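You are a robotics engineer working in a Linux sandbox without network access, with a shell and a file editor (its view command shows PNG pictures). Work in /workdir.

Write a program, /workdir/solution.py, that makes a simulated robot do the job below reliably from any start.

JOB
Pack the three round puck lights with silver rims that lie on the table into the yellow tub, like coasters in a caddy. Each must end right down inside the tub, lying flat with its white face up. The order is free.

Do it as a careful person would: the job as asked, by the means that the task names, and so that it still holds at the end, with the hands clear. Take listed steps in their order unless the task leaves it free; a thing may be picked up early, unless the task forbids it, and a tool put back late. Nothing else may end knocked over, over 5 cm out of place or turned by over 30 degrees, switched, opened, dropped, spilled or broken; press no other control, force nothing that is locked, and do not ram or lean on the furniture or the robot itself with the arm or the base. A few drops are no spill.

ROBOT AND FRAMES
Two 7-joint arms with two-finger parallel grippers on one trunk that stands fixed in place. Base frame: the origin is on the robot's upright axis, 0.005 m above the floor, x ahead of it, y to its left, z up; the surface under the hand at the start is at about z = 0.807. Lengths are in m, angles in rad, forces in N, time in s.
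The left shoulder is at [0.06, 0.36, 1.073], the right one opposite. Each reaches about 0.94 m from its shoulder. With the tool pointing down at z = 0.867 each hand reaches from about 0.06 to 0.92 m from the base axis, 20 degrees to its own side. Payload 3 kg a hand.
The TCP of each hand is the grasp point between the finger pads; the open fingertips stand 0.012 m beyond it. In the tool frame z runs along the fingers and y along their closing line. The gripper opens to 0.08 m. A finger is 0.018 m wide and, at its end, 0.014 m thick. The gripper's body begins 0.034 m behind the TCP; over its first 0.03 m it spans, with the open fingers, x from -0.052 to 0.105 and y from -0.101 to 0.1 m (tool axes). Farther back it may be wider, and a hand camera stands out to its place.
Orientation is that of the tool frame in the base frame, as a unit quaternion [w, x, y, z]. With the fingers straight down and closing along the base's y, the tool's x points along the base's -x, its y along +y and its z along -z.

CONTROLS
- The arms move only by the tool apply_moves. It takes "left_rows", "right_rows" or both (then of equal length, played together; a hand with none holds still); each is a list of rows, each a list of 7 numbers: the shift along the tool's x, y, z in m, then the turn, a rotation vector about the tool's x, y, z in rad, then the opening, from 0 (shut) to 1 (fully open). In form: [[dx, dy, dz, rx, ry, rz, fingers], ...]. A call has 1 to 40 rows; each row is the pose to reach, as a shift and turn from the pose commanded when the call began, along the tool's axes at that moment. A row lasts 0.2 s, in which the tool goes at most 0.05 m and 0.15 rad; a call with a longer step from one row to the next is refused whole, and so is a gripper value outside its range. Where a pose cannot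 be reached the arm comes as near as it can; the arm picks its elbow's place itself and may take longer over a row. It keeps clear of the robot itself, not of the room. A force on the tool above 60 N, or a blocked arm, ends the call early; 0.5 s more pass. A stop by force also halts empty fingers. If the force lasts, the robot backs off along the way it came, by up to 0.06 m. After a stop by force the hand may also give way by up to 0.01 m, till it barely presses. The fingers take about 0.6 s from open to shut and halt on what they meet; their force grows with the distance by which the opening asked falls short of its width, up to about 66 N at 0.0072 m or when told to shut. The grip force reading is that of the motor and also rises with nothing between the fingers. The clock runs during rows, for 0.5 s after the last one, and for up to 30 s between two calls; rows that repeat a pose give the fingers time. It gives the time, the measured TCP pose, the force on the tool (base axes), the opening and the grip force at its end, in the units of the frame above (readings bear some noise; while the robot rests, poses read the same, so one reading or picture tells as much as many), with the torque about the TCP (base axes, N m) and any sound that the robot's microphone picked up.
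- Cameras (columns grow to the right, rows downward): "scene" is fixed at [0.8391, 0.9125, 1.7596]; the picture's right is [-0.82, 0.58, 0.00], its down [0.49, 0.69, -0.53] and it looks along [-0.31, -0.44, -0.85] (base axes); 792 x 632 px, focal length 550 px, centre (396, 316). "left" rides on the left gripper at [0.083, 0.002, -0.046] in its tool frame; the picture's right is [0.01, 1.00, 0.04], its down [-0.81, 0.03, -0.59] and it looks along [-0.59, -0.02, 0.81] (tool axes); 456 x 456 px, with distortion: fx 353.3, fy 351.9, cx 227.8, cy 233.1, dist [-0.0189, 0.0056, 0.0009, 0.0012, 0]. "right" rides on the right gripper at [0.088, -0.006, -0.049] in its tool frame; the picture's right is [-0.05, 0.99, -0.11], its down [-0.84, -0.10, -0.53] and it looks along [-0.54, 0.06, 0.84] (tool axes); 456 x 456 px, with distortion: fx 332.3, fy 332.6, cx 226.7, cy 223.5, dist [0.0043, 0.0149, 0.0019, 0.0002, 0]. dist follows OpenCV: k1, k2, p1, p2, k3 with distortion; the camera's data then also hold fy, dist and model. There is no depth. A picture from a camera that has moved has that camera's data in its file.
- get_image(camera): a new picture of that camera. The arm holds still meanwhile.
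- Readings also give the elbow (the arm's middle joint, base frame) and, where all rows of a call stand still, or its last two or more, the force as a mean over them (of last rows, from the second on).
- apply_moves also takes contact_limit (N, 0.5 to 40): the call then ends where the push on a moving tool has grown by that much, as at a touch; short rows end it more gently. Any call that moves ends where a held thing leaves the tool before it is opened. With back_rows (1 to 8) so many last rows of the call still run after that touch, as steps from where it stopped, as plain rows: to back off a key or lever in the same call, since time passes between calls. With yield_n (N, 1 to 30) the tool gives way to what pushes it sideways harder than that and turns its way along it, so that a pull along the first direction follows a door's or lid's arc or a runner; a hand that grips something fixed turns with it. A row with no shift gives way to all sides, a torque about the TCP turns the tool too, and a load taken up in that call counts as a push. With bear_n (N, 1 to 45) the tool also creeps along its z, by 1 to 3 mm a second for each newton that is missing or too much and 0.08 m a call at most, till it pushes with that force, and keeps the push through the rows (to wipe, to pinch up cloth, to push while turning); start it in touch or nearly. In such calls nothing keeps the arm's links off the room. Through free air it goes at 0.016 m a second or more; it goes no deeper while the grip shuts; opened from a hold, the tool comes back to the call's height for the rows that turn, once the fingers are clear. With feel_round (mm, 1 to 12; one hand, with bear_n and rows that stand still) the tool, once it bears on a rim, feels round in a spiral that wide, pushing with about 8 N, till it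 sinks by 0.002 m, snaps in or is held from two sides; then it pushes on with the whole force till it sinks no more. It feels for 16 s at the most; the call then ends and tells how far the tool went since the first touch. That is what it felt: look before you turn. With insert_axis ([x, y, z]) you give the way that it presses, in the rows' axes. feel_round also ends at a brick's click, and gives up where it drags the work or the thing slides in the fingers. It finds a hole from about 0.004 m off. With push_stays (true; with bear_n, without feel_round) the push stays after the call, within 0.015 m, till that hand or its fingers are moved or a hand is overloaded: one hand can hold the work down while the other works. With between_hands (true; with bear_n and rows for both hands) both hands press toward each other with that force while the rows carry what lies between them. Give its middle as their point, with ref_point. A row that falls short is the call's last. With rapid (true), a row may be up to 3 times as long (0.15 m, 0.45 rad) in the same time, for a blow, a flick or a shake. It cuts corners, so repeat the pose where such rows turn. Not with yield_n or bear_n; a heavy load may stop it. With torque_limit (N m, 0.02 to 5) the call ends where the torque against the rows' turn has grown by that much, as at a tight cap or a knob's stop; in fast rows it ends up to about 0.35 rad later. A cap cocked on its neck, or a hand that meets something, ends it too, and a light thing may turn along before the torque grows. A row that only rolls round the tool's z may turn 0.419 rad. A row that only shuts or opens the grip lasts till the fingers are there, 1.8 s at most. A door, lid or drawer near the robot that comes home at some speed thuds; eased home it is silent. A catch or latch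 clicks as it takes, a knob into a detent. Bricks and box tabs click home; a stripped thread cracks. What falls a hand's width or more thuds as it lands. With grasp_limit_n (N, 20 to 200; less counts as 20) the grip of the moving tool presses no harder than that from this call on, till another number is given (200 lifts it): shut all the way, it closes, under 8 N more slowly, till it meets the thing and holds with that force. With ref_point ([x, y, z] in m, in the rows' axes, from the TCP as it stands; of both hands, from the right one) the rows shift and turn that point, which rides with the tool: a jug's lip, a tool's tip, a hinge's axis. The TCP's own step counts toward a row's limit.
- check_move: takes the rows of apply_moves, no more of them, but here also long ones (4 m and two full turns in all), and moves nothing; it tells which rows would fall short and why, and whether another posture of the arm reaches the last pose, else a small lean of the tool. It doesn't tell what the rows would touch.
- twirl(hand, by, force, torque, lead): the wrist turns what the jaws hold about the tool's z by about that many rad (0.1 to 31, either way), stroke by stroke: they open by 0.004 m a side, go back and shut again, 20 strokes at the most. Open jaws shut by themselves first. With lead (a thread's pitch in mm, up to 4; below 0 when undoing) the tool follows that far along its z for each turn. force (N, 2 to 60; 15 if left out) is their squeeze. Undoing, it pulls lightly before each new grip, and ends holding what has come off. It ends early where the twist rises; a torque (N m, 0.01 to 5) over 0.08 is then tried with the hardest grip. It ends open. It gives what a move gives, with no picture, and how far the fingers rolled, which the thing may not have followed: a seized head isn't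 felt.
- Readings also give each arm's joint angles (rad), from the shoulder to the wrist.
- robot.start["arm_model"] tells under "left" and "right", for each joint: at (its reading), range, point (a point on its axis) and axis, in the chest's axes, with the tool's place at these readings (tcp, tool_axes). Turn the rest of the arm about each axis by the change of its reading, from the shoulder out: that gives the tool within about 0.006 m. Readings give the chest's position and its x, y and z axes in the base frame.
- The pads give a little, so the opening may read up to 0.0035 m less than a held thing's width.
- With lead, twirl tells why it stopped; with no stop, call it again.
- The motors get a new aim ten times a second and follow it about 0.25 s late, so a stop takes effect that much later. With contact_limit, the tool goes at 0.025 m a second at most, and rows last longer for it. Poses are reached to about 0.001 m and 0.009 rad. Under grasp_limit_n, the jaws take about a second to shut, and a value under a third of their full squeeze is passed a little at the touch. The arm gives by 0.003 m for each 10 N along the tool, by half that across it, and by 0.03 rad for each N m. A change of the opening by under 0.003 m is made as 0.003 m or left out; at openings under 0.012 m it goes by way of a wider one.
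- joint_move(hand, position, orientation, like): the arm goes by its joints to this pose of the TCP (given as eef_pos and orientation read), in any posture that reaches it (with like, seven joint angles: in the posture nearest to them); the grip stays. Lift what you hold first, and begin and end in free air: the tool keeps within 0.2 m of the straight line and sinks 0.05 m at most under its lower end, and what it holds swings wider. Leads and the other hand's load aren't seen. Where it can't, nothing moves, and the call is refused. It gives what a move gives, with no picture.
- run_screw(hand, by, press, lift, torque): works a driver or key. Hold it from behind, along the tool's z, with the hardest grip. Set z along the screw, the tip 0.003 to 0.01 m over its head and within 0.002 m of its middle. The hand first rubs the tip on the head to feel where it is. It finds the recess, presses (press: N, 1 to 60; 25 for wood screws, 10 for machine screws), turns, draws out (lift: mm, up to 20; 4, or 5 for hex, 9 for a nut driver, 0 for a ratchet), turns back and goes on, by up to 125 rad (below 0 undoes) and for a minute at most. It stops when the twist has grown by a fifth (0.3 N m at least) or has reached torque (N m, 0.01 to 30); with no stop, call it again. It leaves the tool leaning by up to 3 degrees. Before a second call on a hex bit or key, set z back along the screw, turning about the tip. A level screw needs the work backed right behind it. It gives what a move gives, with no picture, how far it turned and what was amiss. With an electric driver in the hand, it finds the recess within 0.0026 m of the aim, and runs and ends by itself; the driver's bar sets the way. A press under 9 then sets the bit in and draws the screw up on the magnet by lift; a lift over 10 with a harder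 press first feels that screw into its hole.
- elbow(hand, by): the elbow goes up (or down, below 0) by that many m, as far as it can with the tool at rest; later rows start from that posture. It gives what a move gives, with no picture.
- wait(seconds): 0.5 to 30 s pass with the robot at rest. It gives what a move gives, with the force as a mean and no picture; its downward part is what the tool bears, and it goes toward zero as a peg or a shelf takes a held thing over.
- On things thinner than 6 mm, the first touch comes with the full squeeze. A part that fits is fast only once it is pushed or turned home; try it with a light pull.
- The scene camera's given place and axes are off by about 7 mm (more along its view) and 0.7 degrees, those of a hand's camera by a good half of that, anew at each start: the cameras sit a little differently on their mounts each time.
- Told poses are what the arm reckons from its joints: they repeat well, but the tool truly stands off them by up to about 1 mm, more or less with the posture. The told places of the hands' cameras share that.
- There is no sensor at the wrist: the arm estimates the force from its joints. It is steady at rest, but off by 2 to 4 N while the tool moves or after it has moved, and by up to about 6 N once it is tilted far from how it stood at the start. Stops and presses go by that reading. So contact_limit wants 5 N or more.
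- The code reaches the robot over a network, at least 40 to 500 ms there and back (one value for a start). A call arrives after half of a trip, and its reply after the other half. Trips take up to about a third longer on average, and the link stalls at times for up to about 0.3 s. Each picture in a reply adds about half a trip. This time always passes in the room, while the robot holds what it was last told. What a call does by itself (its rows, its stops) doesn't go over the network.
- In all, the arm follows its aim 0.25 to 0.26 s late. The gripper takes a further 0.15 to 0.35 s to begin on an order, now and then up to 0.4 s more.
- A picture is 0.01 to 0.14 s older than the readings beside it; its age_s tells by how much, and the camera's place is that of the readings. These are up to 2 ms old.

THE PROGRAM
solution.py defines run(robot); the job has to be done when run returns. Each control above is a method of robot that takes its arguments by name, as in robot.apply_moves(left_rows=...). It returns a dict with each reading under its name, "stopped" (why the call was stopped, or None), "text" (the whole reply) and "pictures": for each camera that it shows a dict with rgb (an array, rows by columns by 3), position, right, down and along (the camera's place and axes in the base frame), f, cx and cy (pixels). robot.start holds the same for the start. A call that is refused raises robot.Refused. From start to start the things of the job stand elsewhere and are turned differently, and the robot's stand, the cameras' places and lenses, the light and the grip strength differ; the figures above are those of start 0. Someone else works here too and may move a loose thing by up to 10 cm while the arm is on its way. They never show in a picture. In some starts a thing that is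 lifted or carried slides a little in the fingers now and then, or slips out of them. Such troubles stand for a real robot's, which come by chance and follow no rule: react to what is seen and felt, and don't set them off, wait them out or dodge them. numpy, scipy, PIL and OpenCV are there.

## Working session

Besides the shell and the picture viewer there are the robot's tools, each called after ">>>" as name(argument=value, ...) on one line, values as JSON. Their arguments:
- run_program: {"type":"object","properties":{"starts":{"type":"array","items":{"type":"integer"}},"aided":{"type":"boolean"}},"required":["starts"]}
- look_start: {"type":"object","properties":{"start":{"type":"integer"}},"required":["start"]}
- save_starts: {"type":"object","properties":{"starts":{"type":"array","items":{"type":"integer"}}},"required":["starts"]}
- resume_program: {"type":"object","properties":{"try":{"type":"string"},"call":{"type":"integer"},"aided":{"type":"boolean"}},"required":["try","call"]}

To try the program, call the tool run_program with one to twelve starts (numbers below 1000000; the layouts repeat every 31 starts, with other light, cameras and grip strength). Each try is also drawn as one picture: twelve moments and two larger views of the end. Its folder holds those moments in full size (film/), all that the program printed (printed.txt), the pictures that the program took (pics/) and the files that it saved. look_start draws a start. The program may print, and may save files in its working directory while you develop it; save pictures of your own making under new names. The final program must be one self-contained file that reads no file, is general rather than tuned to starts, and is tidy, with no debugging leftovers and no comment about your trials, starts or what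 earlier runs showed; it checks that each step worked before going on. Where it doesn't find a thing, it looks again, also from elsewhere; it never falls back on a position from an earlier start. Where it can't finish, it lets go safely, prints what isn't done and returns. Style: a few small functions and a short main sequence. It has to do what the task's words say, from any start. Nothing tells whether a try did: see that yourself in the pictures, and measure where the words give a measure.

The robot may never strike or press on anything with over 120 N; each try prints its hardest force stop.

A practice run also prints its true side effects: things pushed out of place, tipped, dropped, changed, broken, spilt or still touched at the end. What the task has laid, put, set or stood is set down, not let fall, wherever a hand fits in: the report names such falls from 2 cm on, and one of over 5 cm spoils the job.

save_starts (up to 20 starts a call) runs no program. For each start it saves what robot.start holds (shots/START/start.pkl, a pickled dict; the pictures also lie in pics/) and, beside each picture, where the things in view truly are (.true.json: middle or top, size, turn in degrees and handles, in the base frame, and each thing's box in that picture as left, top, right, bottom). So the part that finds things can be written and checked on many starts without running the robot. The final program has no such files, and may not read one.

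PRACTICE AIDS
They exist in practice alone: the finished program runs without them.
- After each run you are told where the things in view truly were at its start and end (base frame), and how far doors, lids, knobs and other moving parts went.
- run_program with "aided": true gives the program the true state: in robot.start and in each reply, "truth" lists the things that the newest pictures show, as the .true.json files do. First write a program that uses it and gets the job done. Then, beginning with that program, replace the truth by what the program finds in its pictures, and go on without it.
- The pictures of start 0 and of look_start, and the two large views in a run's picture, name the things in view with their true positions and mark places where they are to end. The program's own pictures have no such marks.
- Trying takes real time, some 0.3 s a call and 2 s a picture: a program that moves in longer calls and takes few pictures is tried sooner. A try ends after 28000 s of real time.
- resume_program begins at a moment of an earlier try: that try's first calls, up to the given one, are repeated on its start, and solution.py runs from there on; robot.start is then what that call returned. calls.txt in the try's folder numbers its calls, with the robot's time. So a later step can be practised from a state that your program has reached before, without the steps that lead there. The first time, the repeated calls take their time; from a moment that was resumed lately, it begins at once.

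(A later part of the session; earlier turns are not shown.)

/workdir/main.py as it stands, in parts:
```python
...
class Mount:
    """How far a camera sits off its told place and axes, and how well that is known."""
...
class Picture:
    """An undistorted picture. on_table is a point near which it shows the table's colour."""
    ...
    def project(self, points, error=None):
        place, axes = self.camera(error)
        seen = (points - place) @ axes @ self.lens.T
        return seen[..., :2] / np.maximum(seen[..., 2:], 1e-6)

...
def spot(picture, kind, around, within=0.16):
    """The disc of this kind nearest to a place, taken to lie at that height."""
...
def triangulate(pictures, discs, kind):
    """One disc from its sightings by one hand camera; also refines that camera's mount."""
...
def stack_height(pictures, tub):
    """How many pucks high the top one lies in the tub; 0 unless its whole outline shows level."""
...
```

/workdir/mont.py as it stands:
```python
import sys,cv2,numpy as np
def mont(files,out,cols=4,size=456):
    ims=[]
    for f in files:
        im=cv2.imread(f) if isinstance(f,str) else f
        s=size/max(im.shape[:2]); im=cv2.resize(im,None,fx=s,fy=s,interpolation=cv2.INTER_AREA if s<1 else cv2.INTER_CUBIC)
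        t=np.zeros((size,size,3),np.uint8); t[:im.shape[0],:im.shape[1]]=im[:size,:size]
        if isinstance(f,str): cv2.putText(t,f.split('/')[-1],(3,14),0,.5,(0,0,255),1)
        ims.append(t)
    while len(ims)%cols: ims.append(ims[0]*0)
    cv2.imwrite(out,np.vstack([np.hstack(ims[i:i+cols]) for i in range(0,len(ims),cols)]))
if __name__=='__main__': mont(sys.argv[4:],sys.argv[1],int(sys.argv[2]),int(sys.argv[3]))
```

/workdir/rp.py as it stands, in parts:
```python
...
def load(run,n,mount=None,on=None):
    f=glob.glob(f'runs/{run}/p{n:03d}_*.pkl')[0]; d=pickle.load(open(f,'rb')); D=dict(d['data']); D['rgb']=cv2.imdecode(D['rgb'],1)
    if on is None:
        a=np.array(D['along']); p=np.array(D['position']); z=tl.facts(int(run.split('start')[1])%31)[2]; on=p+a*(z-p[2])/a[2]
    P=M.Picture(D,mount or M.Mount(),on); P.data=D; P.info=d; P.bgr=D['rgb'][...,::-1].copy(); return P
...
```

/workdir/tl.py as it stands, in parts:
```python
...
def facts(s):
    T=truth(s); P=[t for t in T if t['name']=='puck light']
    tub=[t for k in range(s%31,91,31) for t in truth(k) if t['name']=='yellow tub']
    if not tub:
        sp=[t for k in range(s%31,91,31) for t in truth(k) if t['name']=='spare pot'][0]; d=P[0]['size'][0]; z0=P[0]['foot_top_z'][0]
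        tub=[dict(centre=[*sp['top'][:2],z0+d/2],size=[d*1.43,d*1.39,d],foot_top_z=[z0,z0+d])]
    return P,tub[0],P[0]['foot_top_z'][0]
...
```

View /workdir/v/a.png

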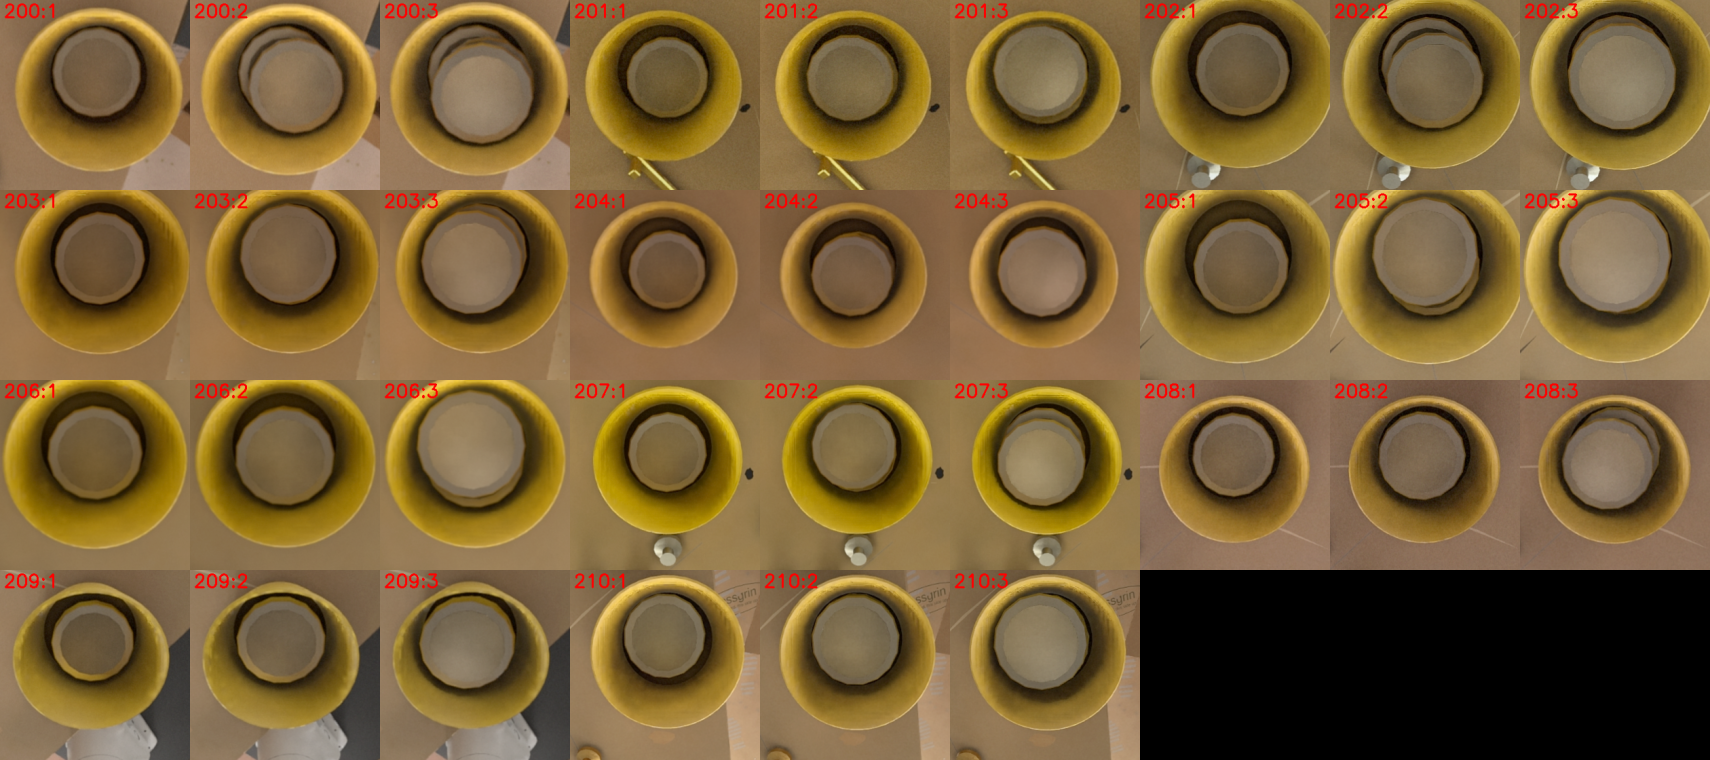

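```bash
cd /workdir && cp main.py main_v4f.py && grep -v '#DBG' main.py > solution.py && python3 -c "import solution" && wc -l solution.py && awk 'length>120{print FILENAME": "FNR": "length}' solution.py; python3 -m pyflakes solution.py 2>&1 | head; grep -n "print(\|open(\|truth\|pickle" solution.py; echo; grep -n "#" solution.py | cut -c1-170; python3 - <<'E'
import ast,re
s=open('/workdir/solution.py').read(); t=ast.parse(s)
names=[n.name for n in ast.walk(t) if isinstance(n,(ast.FunctionDef,ast.ClassDef))]+[x.id for n in t.body if isinstance(n,ast.Assign) for x in n.targets]+[a.asname or a.name for n in t.body if isinstance(n,(ast.Import,ast.ImportFrom)) for a in n.names]
print('unused:',[n for n in names if len(re.findall(r'\b'+n+r'\b',s))<2])
E
ls runs/039_start200/pics | head -5; ls runs/039_start200/pics | wc -l; ls runs/039_start207/pics | wc -l; ls runs/039_start207/*.pkl | wc -l
```

```text
1026 solution.py
python3.13: No module named pyflakes
984:        print("Setback:", setback)
1026:        print(f"Not done: {packed} of {PUCKS} puck lights are seen to lie flat in the tub.")

23:TRIES = 6               # with a puck at one place
24:PUCK_HEIGHT = 0.37      # in puck radii
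25:FACE_RADIUS = 0.81      # in puck radii
26:PUCK_RADIUS = 0.7       # in tub radii
27:TUB_HEIGHT = 1.42       # in tub radii
28:TUB_DEPTH = 1.33        # in tub radii
29:TABLE_DEPTH = 0.55      # before the cabinets, in table heights
30:CLUTTER_HEIGHT = 0.042  # loose things on the table are no taller
31:TRAVEL_HEIGHT = 0.115   # over the table
32:EASY_REACH = 0.23       # an upright hand works this far off the middle of its reach
33:TIP_GAP = 0.003         # between fingertips and table in a grip across the rim
34:PINCH = 0.008           # how far below a standing puck's top the TCP pinches it
38:REST_YAW = np.radians(50)  # an idle arm points this far outward
41:TURNS = np.radians(np.arange(-100, 101, 10))     # yaws, from the line shoulder to target
42:SWEEP = np.radians(np.arange(0, 91, 15))         # a puck's way from flat to upright
43:FACINGS = np.radians(np.arange(-65, 65.1, 0.5))  # ways in which the cabinets may lie
45:# Wanted views: turn, lean, angle between the line of sight and the fingers, distance.
51:# The hand as balls (x, y, z, radius) in the tool frame.
58:# The forearm as balls from the wrist: toward the elbow, toward the other arm, radius.
116:# ---------------------------------------------------------------- seeing
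326:# ---------------------------------------------------------------- the workplace
407:# ---------------------------------------------------------------- moving
413:        self.held = self.hanging = 0.0  # width of the held thing, and how far it hangs down
496:        most = 40 if norm(steps[:, 3:], axis=1).sum() < 3 else 23  # a call cannot turn beyond half a turn
586:            if self.pose[4] < -STAND_LEAN:  # turning a hand that leans so far back would twist the arm
617:# ---------------------------------------------------------------- finding
701:# ---------------------------------------------------------------- handling
894:    arm.move(arm.pose + 1.1 * puck.radius * UP, step=0.0015)  # slowly: the fingers brake a puck that rolls
936:    stack = (TUB_HEIGHT - TUB_DEPTH) * tub.radius + 1.15 * thickness  # give or take a puck
unused: ['run']
000_left.json
000_left.png
000_right.json
000_right.png
000_scene.json
134
440
217
```

>>> run_program(starts=[211,212,213,214,215,216,217,218,219,220])

```text
start 211: the program ran to its end; ended at 545 s after 334 calls; force stops 0; side effects: none; picture: runs/040_start211/film.png
truly, at the start (base frame, m): puck light middle [0.384, -0.297, 0.847], turned 18.0 degrees; puck light middle [0.762, 0.115, 0.847], turned -86.0 degrees; puck light middle [0.933, 0.234, 0.847], turned -141.0 degrees; spare light switch middle [0.744, -0.391, 1.014], turned -139.0 degrees; bar pull middle [0.617, -0.229, 0.845], turned -150.0 degrees; puck lights drawer middle [0.767, -0.418, 1.096], slid to -0.0 (shut 0.0, open 0.138); switches drawer middle [0.767, -0.418, 1.02], slid to 0.0 (shut 0.0, open 0.138); bar pull middle [0.682, -0.337, 0.845], turned -141.0 degrees; foam packing block middle [0.415, -0.401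, 0.86]; blue parts cabinet ninth drawer middle [0.767, -0.418, 0.944], slid to 0.0 (shut 0.0, open 0.138); yellow tub middle [0.508, -0.047, 0.874], turned -82.0 degrees; blue parts cabinet twelfth drawer middle [0.767, -0.418, 0.868], slid to 0.0 (shut 0.0, open 0.138); label printer middle [0.609, -0.575, 0.903], turned -138.0 degrees; bar pull middle [0.912, -0.294, 1.082], turned -137.0 degrees; long pulls drawer middle [0.909, -0.291, 1.096], slid to 0.0 (shut 0.0, open 0.138); corner blocks drawer middle [0.909, -0.291, 1.02], slid to 0.0 (shut 0.0, open 0.138)
truly, at the end (base frame, m): puck light middle [0.509, -0.047, 0.851], turned 63.0 degrees; spare pot top [0.506, -0.05, 0.845], turned -82.0 degrees; puck light middle [0.509, -0.047, 0.863], turned -89.0 degrees; puck light middle [0.508, -0.045, 0.875], turned 158.0 degrees; label printer power button middle [0.528, -0.535, 0.921], slid to -0.0 (shut 0.0, open 0.002); foam packing block middle [0.415, -0.401, 0.86]; label printer middle [0.609, -0.575, 0.903], turned -138.0 degrees
truly, parts that move: puck lights drawer slides from 0 (shut) to 138 (open) mm: -0 at the start, -0 to -0 on the way, -0 at the end; switches drawer slides from 0 (shut) to 138 (open) mm: 0 at the start, 0 to 0 on the way, 0 at the end; blue parts cabinet ninth drawer slides from 0 (shut) to 138 (open) mm: 0 at the start, 0 to 0 on the way, 0 at the end; blue parts cabinet twelfth drawer slides from 0 (shut) to 138 (open) mm: 0 at the start, 0 to 0 on the way, 0 at the end; long pulls drawer slides from 0 (shut) to 138 (open) mm: 0 at the start, 0 to 0 on the way, 0 at the end; corner blocks drawer slides from 0 (shut) to 138 (open) mm: 0 at the start, 0 to 0 on the way, 0 at the end; label printer power button slides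 from 0 (shut) to 2 (open) mm: -0 at the start, -0 to -0 on the way, -0 at the end; driver bits drawer slides from 0 (shut) to 138 (open) mm: 0 at the start, 0 to 0 on the way, 0 at the end

start 212: the program ran to its end; ended at 641 s after 431 calls; force stops 0; side effects: none; picture: runs/040_start212/film.png
truly, at the start (base frame, m): puck light middle [0.301, -0.17, 0.919], turned 29.0 degrees; spare pot top [0.564, 0.174, 0.916], turned 176.0 degrees; puck light middle [0.941, 0.08, 0.919], turned 78.0 degrees; puck light middle [0.684, 0.317, 0.919], turned -44.0 degrees; bar pull middle [0.614, -0.105, 0.918], turned -153.0 degrees; puck lights drawer middle [0.802, -0.33, 1.187], slid to 0.0 (shut 0.0, open 0.149); bar pull middle [0.704, -0.127, 0.918], turned -157.0 degrees; long pulls drawer middle [0.914, -0.156, 1.187], slid to 0.0257 (shut 0.0, open 0.149); yellow tub middle [0.564, 0.174, 0.946], turned 176.0 degrees; switches drawer middle [0.802, -0.33, 1.106], slid to -0.0 (shut 0.0, open 0.149); blue parts cabinet ninth drawer middle [0.78, -0.312, 1.024], slid to 0.0286 (shut 0.0, open 0.149); corner blocks drawer middle [0.934, -0.172, 1.106], slid to 0.0 (shut 0.0, open 0.149); driver bits drawer middle [0.913, -0.154, 1.024], slid to 0.0279 (shut 0.0, open 0.149); cabinet knob middle [0.773, 0.112, 0.925], turned -136.0 degrees; blue parts cabinet twelfth drawer middle [0.78, -0.311, 0.942], slid to 0.0297 (shut 0.0, open 0.149); foam packing block middle [0.424, -0.367, 0.933]
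truly, at the end (base frame, m): spare pot top [0.562, 0.168, 0.916], turned 177.0 degrees; puck light middle [0.56, 0.171, 0.948], turned 51.0 degrees; puck light middle [0.559, 0.162, 0.935], turned 54.0 degrees; foam packing block middle [0.424, -0.367, 0.933]
truly, parts that move: puck lights drawer slides from 0 (shut) to 149 (open) mm: 0 at the start, 0 to 0 on the way, 0 at the end; long pulls drawer slides from 0 (shut) to 149 (open) mm: 25.7 at the start, 25.7 to 25.7 on the way, 25.7 at the end; switches drawer slides from 0 (shut) to 149 (open) mm: -0 at the start, -0 to -0 on the way, -0 at the end; blue parts cabinet ninth drawer slides from 0 (shut) to 149 (open) mm: 28.6 at the start, 28.6 to 28.6 on the way, 28.6 at the end; corner blocks drawer slides from 0 (shut) to 149 (open) mm: 0 at the start, 0 to 0 on the way, 0 at the end; driver bits drawer slides from 0 (shut) to 149 (open) mm: 27.9 at the start, 27.9 to 27.9 on the way, 27.9 at the end; blue parts cabinet twelfth drawer slides from 0 (shut) to 149 (open) mm: 29.7 at the start, 29.7 to 29.7 on the way, 29.7 at the end; black sticks drawer slides from 0 (shut) to 149 (open) mm: 28.6 at the start, 28.6 to 28.6 on the way, 28.6 at the end
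Setback: no puck is seen near [0.68 0.32 0.92]

start 213: the program ran to its end; ended at 657 s after 449 calls; force stops 0; side effects: none; picture: runs/040_start213/film.png
truly, at the start (base frame, m): puck light middle [0.336, -0.247, 0.842], turned 30.0 degrees; spare pot top [0.646, -0.073, 0.84], turned 64.0 degrees; puck light middle [0.715, 0.166, 0.842], turned 77.0 degrees; puck light middle [0.731, 0.365, 0.842], turned 168.0 degrees; puck lights drawer middle [0.807, -0.319, 1.09], slid to 0.0 (shut 0.0, open 0.137); switches drawer middle [0.807, -0.319, 1.014], slid to -0.0 (shut 0.0, open 0.137); spare light switch middle [0.811, -0.322, 1.009], turned -129.0 degrees; long pulls drawer middle [0.925, -0.171, 1.09], slid to 0.0 (shut 0.0, open 0.137); corner block middle [0.904, -0.205, 1.005], turned -127.0 degrees; corner blocks drawer middle [0.925, -0.171, 1.014], slid to -0.0 (shut 0.0, open 0.137); yellow tub middle [0.646, -0.073, 0.868], turned 64.0 degrees; blue parts cabinet ninth drawer middle [0.807, -0.319, 0.939], slid to 0.0 (shut 0.0, open 0.137); corner block middle [0.954, -0.144, 1.005], turned -130.0 degrees; driver bits drawer middle [0.925, -0.171, 0.939], slid to 0.0 (shut 0.0, open 0.137); bar pull middle [0.574, -0.23, 0.841], turned -150.0 degrees; long driver bit middle [0.924, -0.171, 0.924], turned -130.0 degrees
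truly, at the end (base frame, m): puck light middle [0.651, -0.062, 0.869], turned 6.0 degrees; spare pot top [0.648, -0.068, 0.84], turned 65.0 degrees; puck light middle [0.652, -0.063, 0.857], turned 67.0 degrees; puck light middle [0.644, -0.073, 0.845], turned 128.0 degrees; foam packing block middle [0.459, -0.36, 0.855]
truly, parts that move: puck lights drawer slides from 0 (shut) to 137 (open) mm: 0 at the start, 0 to 0 on the way, 0 at the end; switches drawer slides from 0 (shut) to 137 (open) mm: -0 at the start, -0 to -0 on the way, -0 at the end; long pulls drawer slides from 0 (shut) to 137 (open) mm: 0 at the start, 0 to 0 on the way, 0 at the end; corner blocks drawer slides from 0 (shut) to 137 (open) mm: -0 at the start, -0 to -0 on the way, -0 at the end; blue parts cabinet ninth drawer slides from 0 (shut) to 137 (open) mm: 0 at the start, 0 to 0 on the way, 0 at the end; driver bits drawer slides from 0 (shut) to 137 (open) mm: 0 at the start, 0 to 0 on the way, 0 at the end; blue parts cabinet twelfth drawer slides from 0 (shut) to 137 (open) mm: 0 at the start, 0 to 0 on the way, 0 at the end; black sticks drawer slides from 0 (shut) to 137 (open) mm: 0 at the start, 0 to 0 on the way, 0 at the end
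Setback: no puck is seen near [ 0.34 -0.25  0.85]
Setback: the puck slipped out of the fingers

start 214: the program ran to its end; ended at 439 s after 288 calls; force stops 0; side effects: none; picture: runs/040_start214/film.png
truly, at the start (base frame, m): puck light middle [0.421, 0.109, 0.94], turned 43.0 degrees; spare pot top [0.408, 0.414, 0.938], turned -69.0 degrees; puck light middle [0.3, 0.545, 0.94], turned -23.0 degrees; puck light middle [0.454, 0.831, 0.94], turned -32.0 degrees; yellow tub middle [0.408, 0.414, 0.968], turned -69.0 degrees; cabinet knob middle [0.473, 0.639, 0.948], turned -63.0 degrees; foam packing block middle [0.605, -0.056, 0.955]; bar pull middle [0.486, 0.26, 0.939], turned -112.0 degrees; cabinet knob middle [0.58, 0.539, 0.948], turned -117.0 degrees; cabinet knob middle [0.478, 0.707, 0.948], turned -65.0 degrees; cabinet knob middle [0.582, 0.606, 0.948], turned -69.0 degrees; label printer power button middle [0.799, -0.052, 1.022], slid to -0.0 (shut 0.0, open 0.002); puck lights drawer middle [0.839, 0.232, 1.215], slid to 0.0256 (shut 0.0, open 0.152); bar pull middle [0.635, 0.32, 0.939], turned -134.0 degrees; cabinet knob middle [0.578, 0.691, 0.948], turned -106.0 degrees; switches drawer middle [0.838, 0.232, 1.131], slid to 0.0266 (shut 0.0, open 0.152)
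truly, at the end (base frame, m): puck light middle [0.41, 0.411, 0.957], turned 90.0 degrees; spare pot top [0.408, 0.413, 0.937], turned -69.0 degrees; puck light middle [0.412, 0.407, 0.969], turned -9.0 degrees; puck light middle [0.409, 0.408, 0.944], turned -66.0 degrees; yellow tub middle [0.408, 0.413, 0.968], turned -69.0 degrees; cabinet knob middle [0.473, 0.639, 0.948], turned -63.0 degrees; cabinet knob middle [0.478, 0.707, 0.948], turned -65.0 degrees; cabinet knob middle [0.58, 0.539, 0.948], turned -117.0 degrees
truly, parts that move: label printer power button slides from 0 (shut) to 2 (open) mm: -0 at the start, -0 to -0 on the way, -0 at the end; puck lights drawer slides from 0 (shut) to 152 (open) mm: 25.6 at the start, 25.6 to 25.6 on the way, 25.6 at the end; switches drawer slides from 0 (shut) to 152 (open) mm: 26.6 at the start, 26.6 to 26.6 on the way, 26.6 at the end; long pulls drawer slides from 0 (shut) to 152 (open) mm: 26.3 at the start, 26.3 to 26.3 on the way, 26.3 at the end; driver bits drawer slides from 0 (shut) to 152 (open) mm: 0 at the start, 0 to 0 on the way, 0 at the end; sixteenth concealed hinge arm turns from 0 (shut) to 95 (open) degrees: -0 at the start, -0 to -0 on the way, -0 at the end; twelfth concealed hinge arm turns from 0 (shut) to 95 (open) degrees: -0 at the start, -0 to -0 on the way, -0 at the end; eighth concealed hinge arm turns from 0 (shut) to 95 (open) degrees: -0 at the start, -0 to -0 on the way, -0 at the end

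start 215: the program ran to its end; ended at 626 s after 454 calls; force stops 0; side effects: none; picture: runs/040_start215/film.png
truly, at the start (base frame, m): puck light middle [0.382, 0.116, 0.819], turned -96.0 degrees; spare pot top [0.499, 0.49, 0.817], turned -21.0 degrees; puck light middle [0.631, 0.456, 0.819], turned 99.0 degrees; puck light middle [0.506, 0.736, 0.819], turned -106.0 degrees; foam packing block middle [0.601, -0.056, 0.832]; yellow tub middle [0.499, 0.49, 0.844], turned -21.0 degrees; label printer power button middle [0.77, -0.073, 0.891], slid to -0.0 (shut 0.0, open 0.002); cabinet knob middle [0.568, 0.601, 0.826], turned -92.0 degrees; bar pull middle [0.538, 0.311, 0.818], turned -109.0 degrees; switches drawer middle [0.831, 0.171, 0.988], slid to 0.0264 (shut 0.0, open 0.134); cabinet knob middle [0.649, 0.58, 0.826], turned -63.0 degrees; puck lights drawer middle [0.858, 0.169, 1.061], slid to 0.0 (shut 0.0, open 0.134); cabinet knob middle [0.636, 0.634, 0.826], turned -86.0 degrees; blue parts cabinet ninth drawer middle [0.832, 0.171, 0.914], slid to 0.0253 (shut 0.0, open 0.134); label printer middle [0.853, -0.046, 0.874], turned -94.0 degrees; bar pull middle [0.673, 0.307, 0.818], turned -109.0 degrees
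truly, at the end (base frame, m): puck light middle [0.504, 0.482, 0.834], turned -59.0 degrees; spare pot top [0.503, 0.482, 0.817], turned -21.0 degrees; puck light middle [0.504, 0.488, 0.845], turned 117.0 degrees; puck light middle [0.506, 0.478, 0.823], turned -118.0 degrees; yellow tub middle [0.503, 0.482, 0.844], turned -21.0 degrees; cabinet knob middle [0.568, 0.601, 0.826], turned -92.0 degrees
truly, parts that move: label printer power button slides from 0 (shut) to 2 (open) mm: -0 at the start, -0 to -0 on the way, -0 at the end; switches drawer slides from 0 (shut) to 134 (open) mm: 26.4 at the start, 26.4 to 26.4 on the way, 26.4 at the end; puck lights drawer slides from 0 (shut) to 134 (open) mm: 0 at the start, 0 to 0 on the way, 0 at the end; blue parts cabinet ninth drawer slides from 0 (shut) to 134 (open) mm: 25.3 at the start, 25.3 to 25.3 on the way, 25.3 at the end; long pulls drawer slides from 0 (shut) to 134 (open) mm: 26 at the start, 26 to 26 on the way, 26 at the end; corner blocks drawer slides from 0 (shut) to 134 (open) mm: 0 at the start, 0 to 0 on the way, 0 at the end; short pulls drawer slides from 0 (shut) to 134 (open) mm: 0 at the start, 0 to 0 on the way, 0 at the end; sixteenth concealed hinge arm turns from 0 (shut) to 95 (open) degrees: -0 at the start, -0 to -0 on the way, -0 at the end
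Setback: no puck is seen near [0.63 0.46 0.83]

start 216: the program ran to its end; ended at 502 s after 373 calls; force stops 0; side effects: none; picture: runs/040_start216/film.png
truly, at the start (base frame, m): puck light middle [0.461, -0.058, 0.918], turned -132.0 degrees; spare pot top [0.566, 0.325, 0.915], turned 83.0 degrees; puck light middle [0.457, 0.63, 0.918], turned -33.0 degrees; puck light middle [0.42, 0.833, 0.918], turned -2.0 degrees; foam packing block middle [0.559, -0.087, 0.932]; bar pull middle [0.602, 0.139, 0.917], turned -64.0 degrees; bar pull middle [0.487, 0.213, 0.917], turned -89.0 degrees; spare light switch middle [0.77, 0.177, 1.1], turned -93.0 degrees; cabinet knob middle [0.534, 0.535, 0.925], turned -142.0 degrees; cabinet knob middle [0.519, 0.412, 0.925], turned -48.0 degrees; label printer power button middle [0.748, -0.1, 0.998], slid to -0.0 (shut 0.0, open 0.002); cabinet knob middle [0.577, 0.47, 0.925], turned -88.0 degrees; switches drawer middle [0.808, 0.174, 1.105], slid to 0.0289 (shut 0.0, open 0.149); cabinet knob middle [0.581, 0.575, 0.925], turned -116.0 degrees; cabinet knob middle [0.545, 0.649, 0.925], turned -127.0 degrees; yellow tub middle [0.566, 0.325, 0.946], turned 83.0 degrees
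truly, at the end (base frame, m): puck light middle [0.565, 0.32, 0.922], turned -38.0 degrees; spare pot top [0.566, 0.325, 0.915], turned 86.0 degrees; puck light middle [0.561, 0.328, 0.935], turned -97.0 degrees; puck light middle [0.56, 0.328, 0.947], turned -98.0 degrees; cabinet knob middle [0.534, 0.535, 0.925], turned -142.0 degrees; cabinet knob middle [0.545, 0.649, 0.925], turned -127.0 degrees; cabinet knob middle [0.519, 0.412, 0.925], turned -48.0 degrees; cabinet knob middle [0.581, 0.575, 0.925], turned -116.0 degrees; cabinet knob middle [0.577, 0.47, 0.925], turned -88.0 degrees
truly, parts that move: label printer power button slides from 0 (shut) to 2 (open) mm: -0 at the start, -0 to -0 on the way, -0 at the end; switches drawer slides from 0 (shut) to 149 (open) mm: 28.9 at the start, 28.9 to 28.9 on the way, 28.9 at the end; puck lights drawer slides from 0 (shut) to 149 (open) mm: 0 at the start, 0 to 0 on the way, 0 at the end; blue parts cabinet ninth drawer slides from 0 (shut) to 149 (open) mm: 25.3 at the start, 25.3 to 25.3 on the way, 25.3 at the end; long pulls drawer slides from 0 (shut) to 149 (open) mm: 27.2 at the start, 27.2 to 27.2 on the way, 27.2 at the end; corner blocks drawer slides from 0 (shut) to 149 (open) mm: 0 at the start, 0 to 0 on the way, 0 at the end; driver bits drawer slides from 0 (shut) to 149 (open) mm: 0 at the start, 0 to 0 on the way, 0 at the end; blue parts cabinet twelfth drawer slides from 0 (shut) to 149 (open) mm: 0 at the start, 0 to 0 on the way, 0 at the end

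start 217: the program ran to its end; ended at 601 s after 411 calls; force stops 0; side effects: none; picture: runs/040_start217/film.png
truly, at the start (base frame, m): puck light middle [0.666, 0.175, 0.813], turned 43.0 degrees; spare pot top [0.392, 0.326, 0.811], turned 3.0 degrees; puck light middle [0.496, 0.743, 0.813], turned -57.0 degrees; puck light middle [0.613, 0.918, 0.813], turned -5.0 degrees; yellow tub middle [0.392, 0.326, 0.841], turned 3.0 degrees; bar pull middle [0.717, 0.491, 1.039], turned -84.0 degrees; bar pull middle [0.629, 0.334, 0.823], turned -85.0 degrees; cabinet knob middle [0.607, 0.54, 0.819], turned -110.0 degrees; spare light switch middle [0.739, 0.31, 0.974], turned -85.0 degrees; long pulls drawer middle [0.756, 0.495, 1.052], slid to 0.0253 (shut 0.0, open 0.132); corner blocks drawer middle [0.755, 0.494, 0.979], slid to 0.0258 (shut 0.0, open 0.132); bar pull middle [0.684, 0.339, 0.811], turned -86.0 degrees
truly, at the end (base frame, m): puck light middle [0.388, 0.323, 0.817], turned -3.0 degrees; spare pot top [0.39, 0.325, 0.811], turned 4.0 degrees; puck light middle [0.388, 0.318, 0.83], turned -122.0 degrees; puck light middle [0.388, 0.329, 0.843], turned -30.0 degrees; yellow tub middle [0.39, 0.325, 0.841], turned 4.0 degrees
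truly, parts that move: long pulls drawer slides from 0 (shut) to 132 (open) mm: 25.3 at the start, 25.3 to 25.3 on the way, 25.3 at the end; corner blocks drawer slides from 0 (shut) to 132 (open) mm: 25.8 at the start, 25.8 to 25.8 on the way, 25.8 at the end; switches drawer slides from 0 (shut) to 132 (open) mm: 25.9 at the start, 25.9 to 25.9 on the way, 25.9 at the end; puck lights drawer slides from 0 (shut) to 132 (open) mm: 0 at the start, 0 to 0 on the way, 0 at the end; blue parts cabinet ninth drawer slides from 0 (shut) to 132 (open) mm: 0 at the start, 0 to 0 on the way, 0 at the end; blue parts cabinet twelfth drawer slides from 0 (shut) to 132 (open) mm: 25.6 at the start, 25.6 to 25.6 on the way, 25.6 at the end; label printer power button slides from 0 (shut) to 2 (open) mm: -0 at the start, -0 to -0 on the way, -0 at the end; black sticks drawer slides from 0 (shut) to 132 (open) mm: -0 at the start, -0 to -0 on the way, -0 at the end
Setback: the puck slipped out of the fingers

start 218: the program ran to its end; ended at 639 s after 361 calls; force stops 0; side effects: none; picture: runs/040_start218/film.png
truly, at the start (base frame, m): puck light middle [0.355, -0.186, 0.83], turned 18.0 degrees; spare pot top [0.6, 0.159, 0.828], turned 178.0 degrees; puck light middle [0.829, 0.059, 0.83], turned 137.0 degrees; puck light middle [0.871, 0.225, 0.83], turned 166.0 degrees; puck lights drawer middle [0.807, -0.287, 1.071], slid to 0.0 (shut 0.0, open 0.133); bar pull middle [0.561, -0.203, 0.828], turned -130.0 degrees; bar pull middle [0.49, -0.182, 0.828], turned -104.0 degrees; yellow tub middle [0.6, 0.159, 0.858], turned 178.0 degrees; switches drawer middle [0.807, -0.287, 0.998], slid to 0.0 (shut 0.0, open 0.133); foam packing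 block middle [0.468, -0.328, 0.843]; spare light switch middle [0.81, -0.29, 0.993], turned -129.0 degrees; blue parts cabinet ninth drawer middle [0.786, -0.271, 0.924], slid to 0.0264 (shut 0.0, open 0.133); spare light switch middle [0.84, -0.314, 0.993], turned -129.0 degrees; label printer middle [0.681, -0.462, 0.884], turned -129.0 degrees; cabinet knob middle [0.755, 0.117, 0.836], turned -93.0 degrees; blue parts cabinet twelfth drawer middle [0.807, -0.287, 0.851], slid to 0.0 (shut 0.0, open 0.133)
truly, at the end (base frame, m): puck light middle [0.597, 0.158, 0.859], turned 27.0 degrees; spare pot top [0.601, 0.159, 0.828], turned -180.0 degrees; puck light middle [0.602, 0.161, 0.847], turned 85.0 degrees; foam packing block middle [0.468, -0.328, 0.843]
truly, parts that move: puck lights drawer slides from 0 (shut) to 133 (open) mm: 0 at the start, 0 to 0 on the way, 0 at the end; switches drawer slides from 0 (shut) to 133 (open) mm: 0 at the start, 0 to 0 on the way, 0 at the end; blue parts cabinet ninth drawer slides from 0 (shut) to 133 (open) mm: 26.4 at the start, 26.4 to 26.4 on the way, 26.4 at the end; blue parts cabinet twelfth drawer slides from 0 (shut) to 133 (open) mm: 0 at the start, 0 to 0 on the way, 0 at the end; long pulls drawer slides from 0 (shut) to 133 (open) mm: 0 at the start, 0 to 0 on the way, 0 at the end; short pulls drawer slides from 0 (shut) to 133 (open) mm: 25.3 at the start, 25.3 to 25.3 on the way, 25.3 at the end; corner blocks drawer slides from 0 (shut) to 133 (open) mm: -0 at the start, -0 to -0 on the way, -0 at the end; driver bits drawer slides from 0 (shut) to 133 (open) mm: 0 at the start, 0 to 0 on the way, 0 at the end

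start 219: the program ran to its end; ended at 452 s after 266 calls; force stops 0; side effects: none; picture: runs/040_start219/film.png
truly, at the start (base frame, m): puck light middle [0.419, 0.11, 0.936], turned 126.0 degrees; spare pot top [0.378, 0.423, 0.933], turned 42.0 degrees; puck light middle [0.431, 0.592, 0.936], turned 78.0 degrees; puck light middle [0.463, 0.843, 0.936], turned -59.0 degrees; yellow tub middle [0.378, 0.423, 0.965], turned 42.0 degrees; foam packing block middle [0.605, -0.058, 0.95]; cabinet knob middle [0.576, 0.502, 0.942], turned -46.0 degrees; cabinet knob middle [0.535, 0.598, 0.942], turned -122.0 degrees; cabinet knob middle [0.635, 0.513, 0.942], turned -66.0 degrees; bar pull middle [0.551, 0.286, 0.934], turned -72.0 degrees; label printer power button middle [0.797, -0.065, 1.017], slid to -0.0 (shut 0.0, open 0.002); bar pull middle [0.662, 0.251, 0.946], turned -99.0 degrees; long pulls drawer middle [0.853, 0.424, 1.209], slid to 0.0284 (shut 0.0, open 0.151); cabinet knob middle [0.649, 0.683, 0.942], turned -105.0 degrees; switches drawer middle [0.851, 0.215, 1.126], slid to 0.0283 (shut 0.0, open 0.151); spare light switch middle [0.856, 0.215, 1.119], turned -91.0 degrees
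truly, at the end (base frame, m): puck light middle [0.373, 0.424, 0.966], turned -179.0 degrees; spare pot top [0.378, 0.419, 0.933], turned 42.0 degrees; puck light middle [0.382, 0.421, 0.953], turned 58.0 degrees; puck light middle [0.38, 0.421, 0.94], turned -63.0 degrees; yellow tub middle [0.378, 0.419, 0.965], turned 42.0 degrees; cabinet knob middle [0.535, 0.598, 0.942], turned -122.0 degrees; cabinet knob middle [0.576, 0.502, 0.942], turned -46.0 degrees
truly, parts that move: label printer power button slides from 0 (shut) to 2 (open) mm: -0 at the start, -0 to -0 on the way, -0 at the end; long pulls drawer slides from 0 (shut) to 151 (open) mm: 28.4 at the start, 28.4 to 28.4 on the way, 28.4 at the end; switches drawer slides from 0 (shut) to 151 (open) mm: 28.3 at the start, 28.3 to 28.3 on the way, 28.3 at the end; puck lights drawer slides from 0 (shut) to 151 (open) mm: 0 at the start, 0 to 0 on the way, 0 at the end; driver bits drawer slides from 0 (shut) to 151 (open) mm: 0 at the start, 0 to 0 on the way, 0 at the end; sixteenth concealed hinge arm turns from 0 (shut) to 95 (open) degrees: -0 at the start, -0 to -0 on the way, -0 at the end; twelfth concealed hinge arm turns from 0 (shut) to 95 (open) degrees: -0 at the start, -0 to -0 on the way, -0 at the end; eighth concealed hinge arm turns from 0 (shut) to 95 (open) degrees: -0 at the start, -0 to -0 on the way, -0 at the end

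start 220: the program ran to its end; ended at 606 s after 453 calls; force stops 0; side effects: none; picture: runs/040_start220/film.png
truly, at the start (base frame, m): puck light middle [0.429, -0.056, 0.819], turned -165.0 degrees; spare pot top [0.503, 0.06, 0.816], turned 168.0 degrees; puck light middle [0.744, -0.061, 0.819], turned 36.0 degrees; puck light middle [0.92, 0.231, 0.819], turned -49.0 degrees; spare light switch middle [0.729, -0.292, 0.98], turned -133.0 degrees; puck lights drawer middle [0.773, -0.333, 1.06], slid to 0.0 (shut 0.0, open 0.134); switches drawer middle [0.754, -0.316, 0.986], slid to 0.0258 (shut 0.0, open 0.134); spare light switch middle [0.757, -0.318, 0.98], turned -132.0 degrees; spare light switch middle [0.785, -0.345, 0.98], turned -132.0 degrees; long pulls drawer middle [0.897, -0.197, 1.06], slid to 0.0 (shut 0.0, open 0.134); blue parts cabinet ninth drawer middle [0.773, -0.333, 0.913], slid to 0.0 (shut 0.0, open 0.134); corner blocks drawer middle [0.897, -0.197, 0.986], slid to 0.0 (shut 0.0, open 0.134); bar pull middle [0.611, -0.206, 0.829], turned -158.0 degrees; corner block middle [0.921, -0.23, 0.977], turned -115.0 degrees; yellow tub middle [0.503, 0.06, 0.847], turned 168.0 degrees; corner block middle [0.927, -0.172, 0.977], turned -134.0 degrees
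truly, at the end (base frame, m): spare pot top [0.502, 0.056, 0.816], turned 169.0 degrees; puck light middle [0.496, 0.052, 0.848], turned 146.0 degrees; puck light middle [0.507, 0.057, 0.835], turned -99.0 degrees; foam packing block middle [0.431, -0.351, 0.831]
truly, parts that move: puck lights drawer slides from 0 (shut) to 134 (open) mm: 0 at the start, 0 to 0 on the way, 0 at the end; switches drawer slides from 0 (shut) to 134 (open) mm: 25.8 at the start, 25.8 to 25.8 on the way, 25.8 at the end; long pulls drawer slides from 0 (shut) to 134 (open) mm: 0 at the start, 0 to 0 on the way, 0 at the end; blue parts cabinet ninth drawer slides from 0 (shut) to 134 (open) mm: 0 at the start, 0 to 0 on the way, 0 at the end; corner blocks drawer slides from 0 (shut) to 134 (open) mm: 0 at the start, 0 to 0 on the way, 0 at the end; driver bits drawer slides from 0 (shut) to 134 (open) mm: 0 at the start, 0 to 0 on the way, 0 at the end; label printer power button slides from 0 (shut) to 2 (open) mm: -0 at the start, -0 to -0 on the way, -0 at the end; blue parts cabinet twelfth drawer slides from 0 (shut) to 134 (open) mm: 0 at the start, 0 to 0 on the way, 0 at the end
```

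```bash
cd /workdir; ls runs/040_start211/pics | tail -4; cat $(ls runs/040_start211/pics/*.json | tail -1) | head -c 600; echo; cat > t_layers2.py <<'E'
"""Per try: the last picture of each look into the tub, with the stack height read from the three."""
import sys,glob,json,cv2,numpy as np, main as M, tl
from mont import mont
ims=[]
for d in sorted(glob.glob(f'runs/{sys.argv[1]}_start*')):
    s=int(d.split('start')[1]); P,tub,z=tl.facts(s%31); c=np.r_[tub['centre'][:2],tub['foot_top_z'][1]]
    fs=sorted(f for f in glob.glob(d+'/pics/*.json') if 'true' not in f); last=0; counts=[]
    ends=[i for i,f in enumerate(fs) if 'scene' in f and i>6]+[len(fs)]
    for i in ends:
        mt=M.Mount(); pics=[]
        for f in fs[i-3:i]:
            D=json.load(open(f)); bgr=cv2.imread(f[:-4]+'png'); D['rgb']=bgr[...,::-1]; pics.append(M.Picture(D,mt,np.r_[c[:2],z]))
        try: t=M.triangulate(pics,[M.spot(p,M.TUB,c) for p in pics],M.TUB)
        except M.Setback: counts.append(None); continue
        n=M.stack_height(pics,t); counts.append(round(float(n),1))
        if round(n)>last:
            last=round(n); u,v=pics[-1].project(t.centre)
            im=cv2.getRectSubPix(bgr,(280,280),(float(u),float(v))); im=(255*(im/255)**0.7).astype(np.uint8)
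            cv2.putText(im,f'{s}:{last}',(5,25),0,.9,(0,0,255),2); ims.append(im)
    print(s,counts)
mont(ims,'v/a.png',9,190)
E
python3 t_layers2.py 040
```

```text
372_right.json
372_right.png
376_right.json
376_right.png
{"position": [0.5177, -0.0915, 1.0613], "right": [-0.9695, -0.2416, 0.0424], "down": [-0.195, 0.8637, 0.4647], "along": [-0.1488, 0.4423, -0.8844], "f": 312.9, "cx": 227.6, "cy": 226.0, "fy": 312.9, "dist": [-0.0028, 0.0122, 0.0005, -0.0003, 0], "model": "radial", "age_s": 0.084}
211 [0.0, 1.0, 2.1, 3.1]
212 [0.0, 1.1, 1.1, 2.1, 3.1]
213 [0.0, 0.0, 1.0, 2.0, 2.0, 3.0]
214 [0.0, 1.1, 2.1, 3.0]
215 [0.0, 0.0, 1.2, 2.2, 3.2]
216 [0.0, 0.9, 2.0, 3.1]
217 [0.0, 0.0, 1.1, 2.1, 3.1]
218 [0.0, 1.1, 2.1, 3.1]
219 [0.0, 1.1, 2.1, 3.0]
220 [0.0, 1.1, 2.1, 3.0]
```

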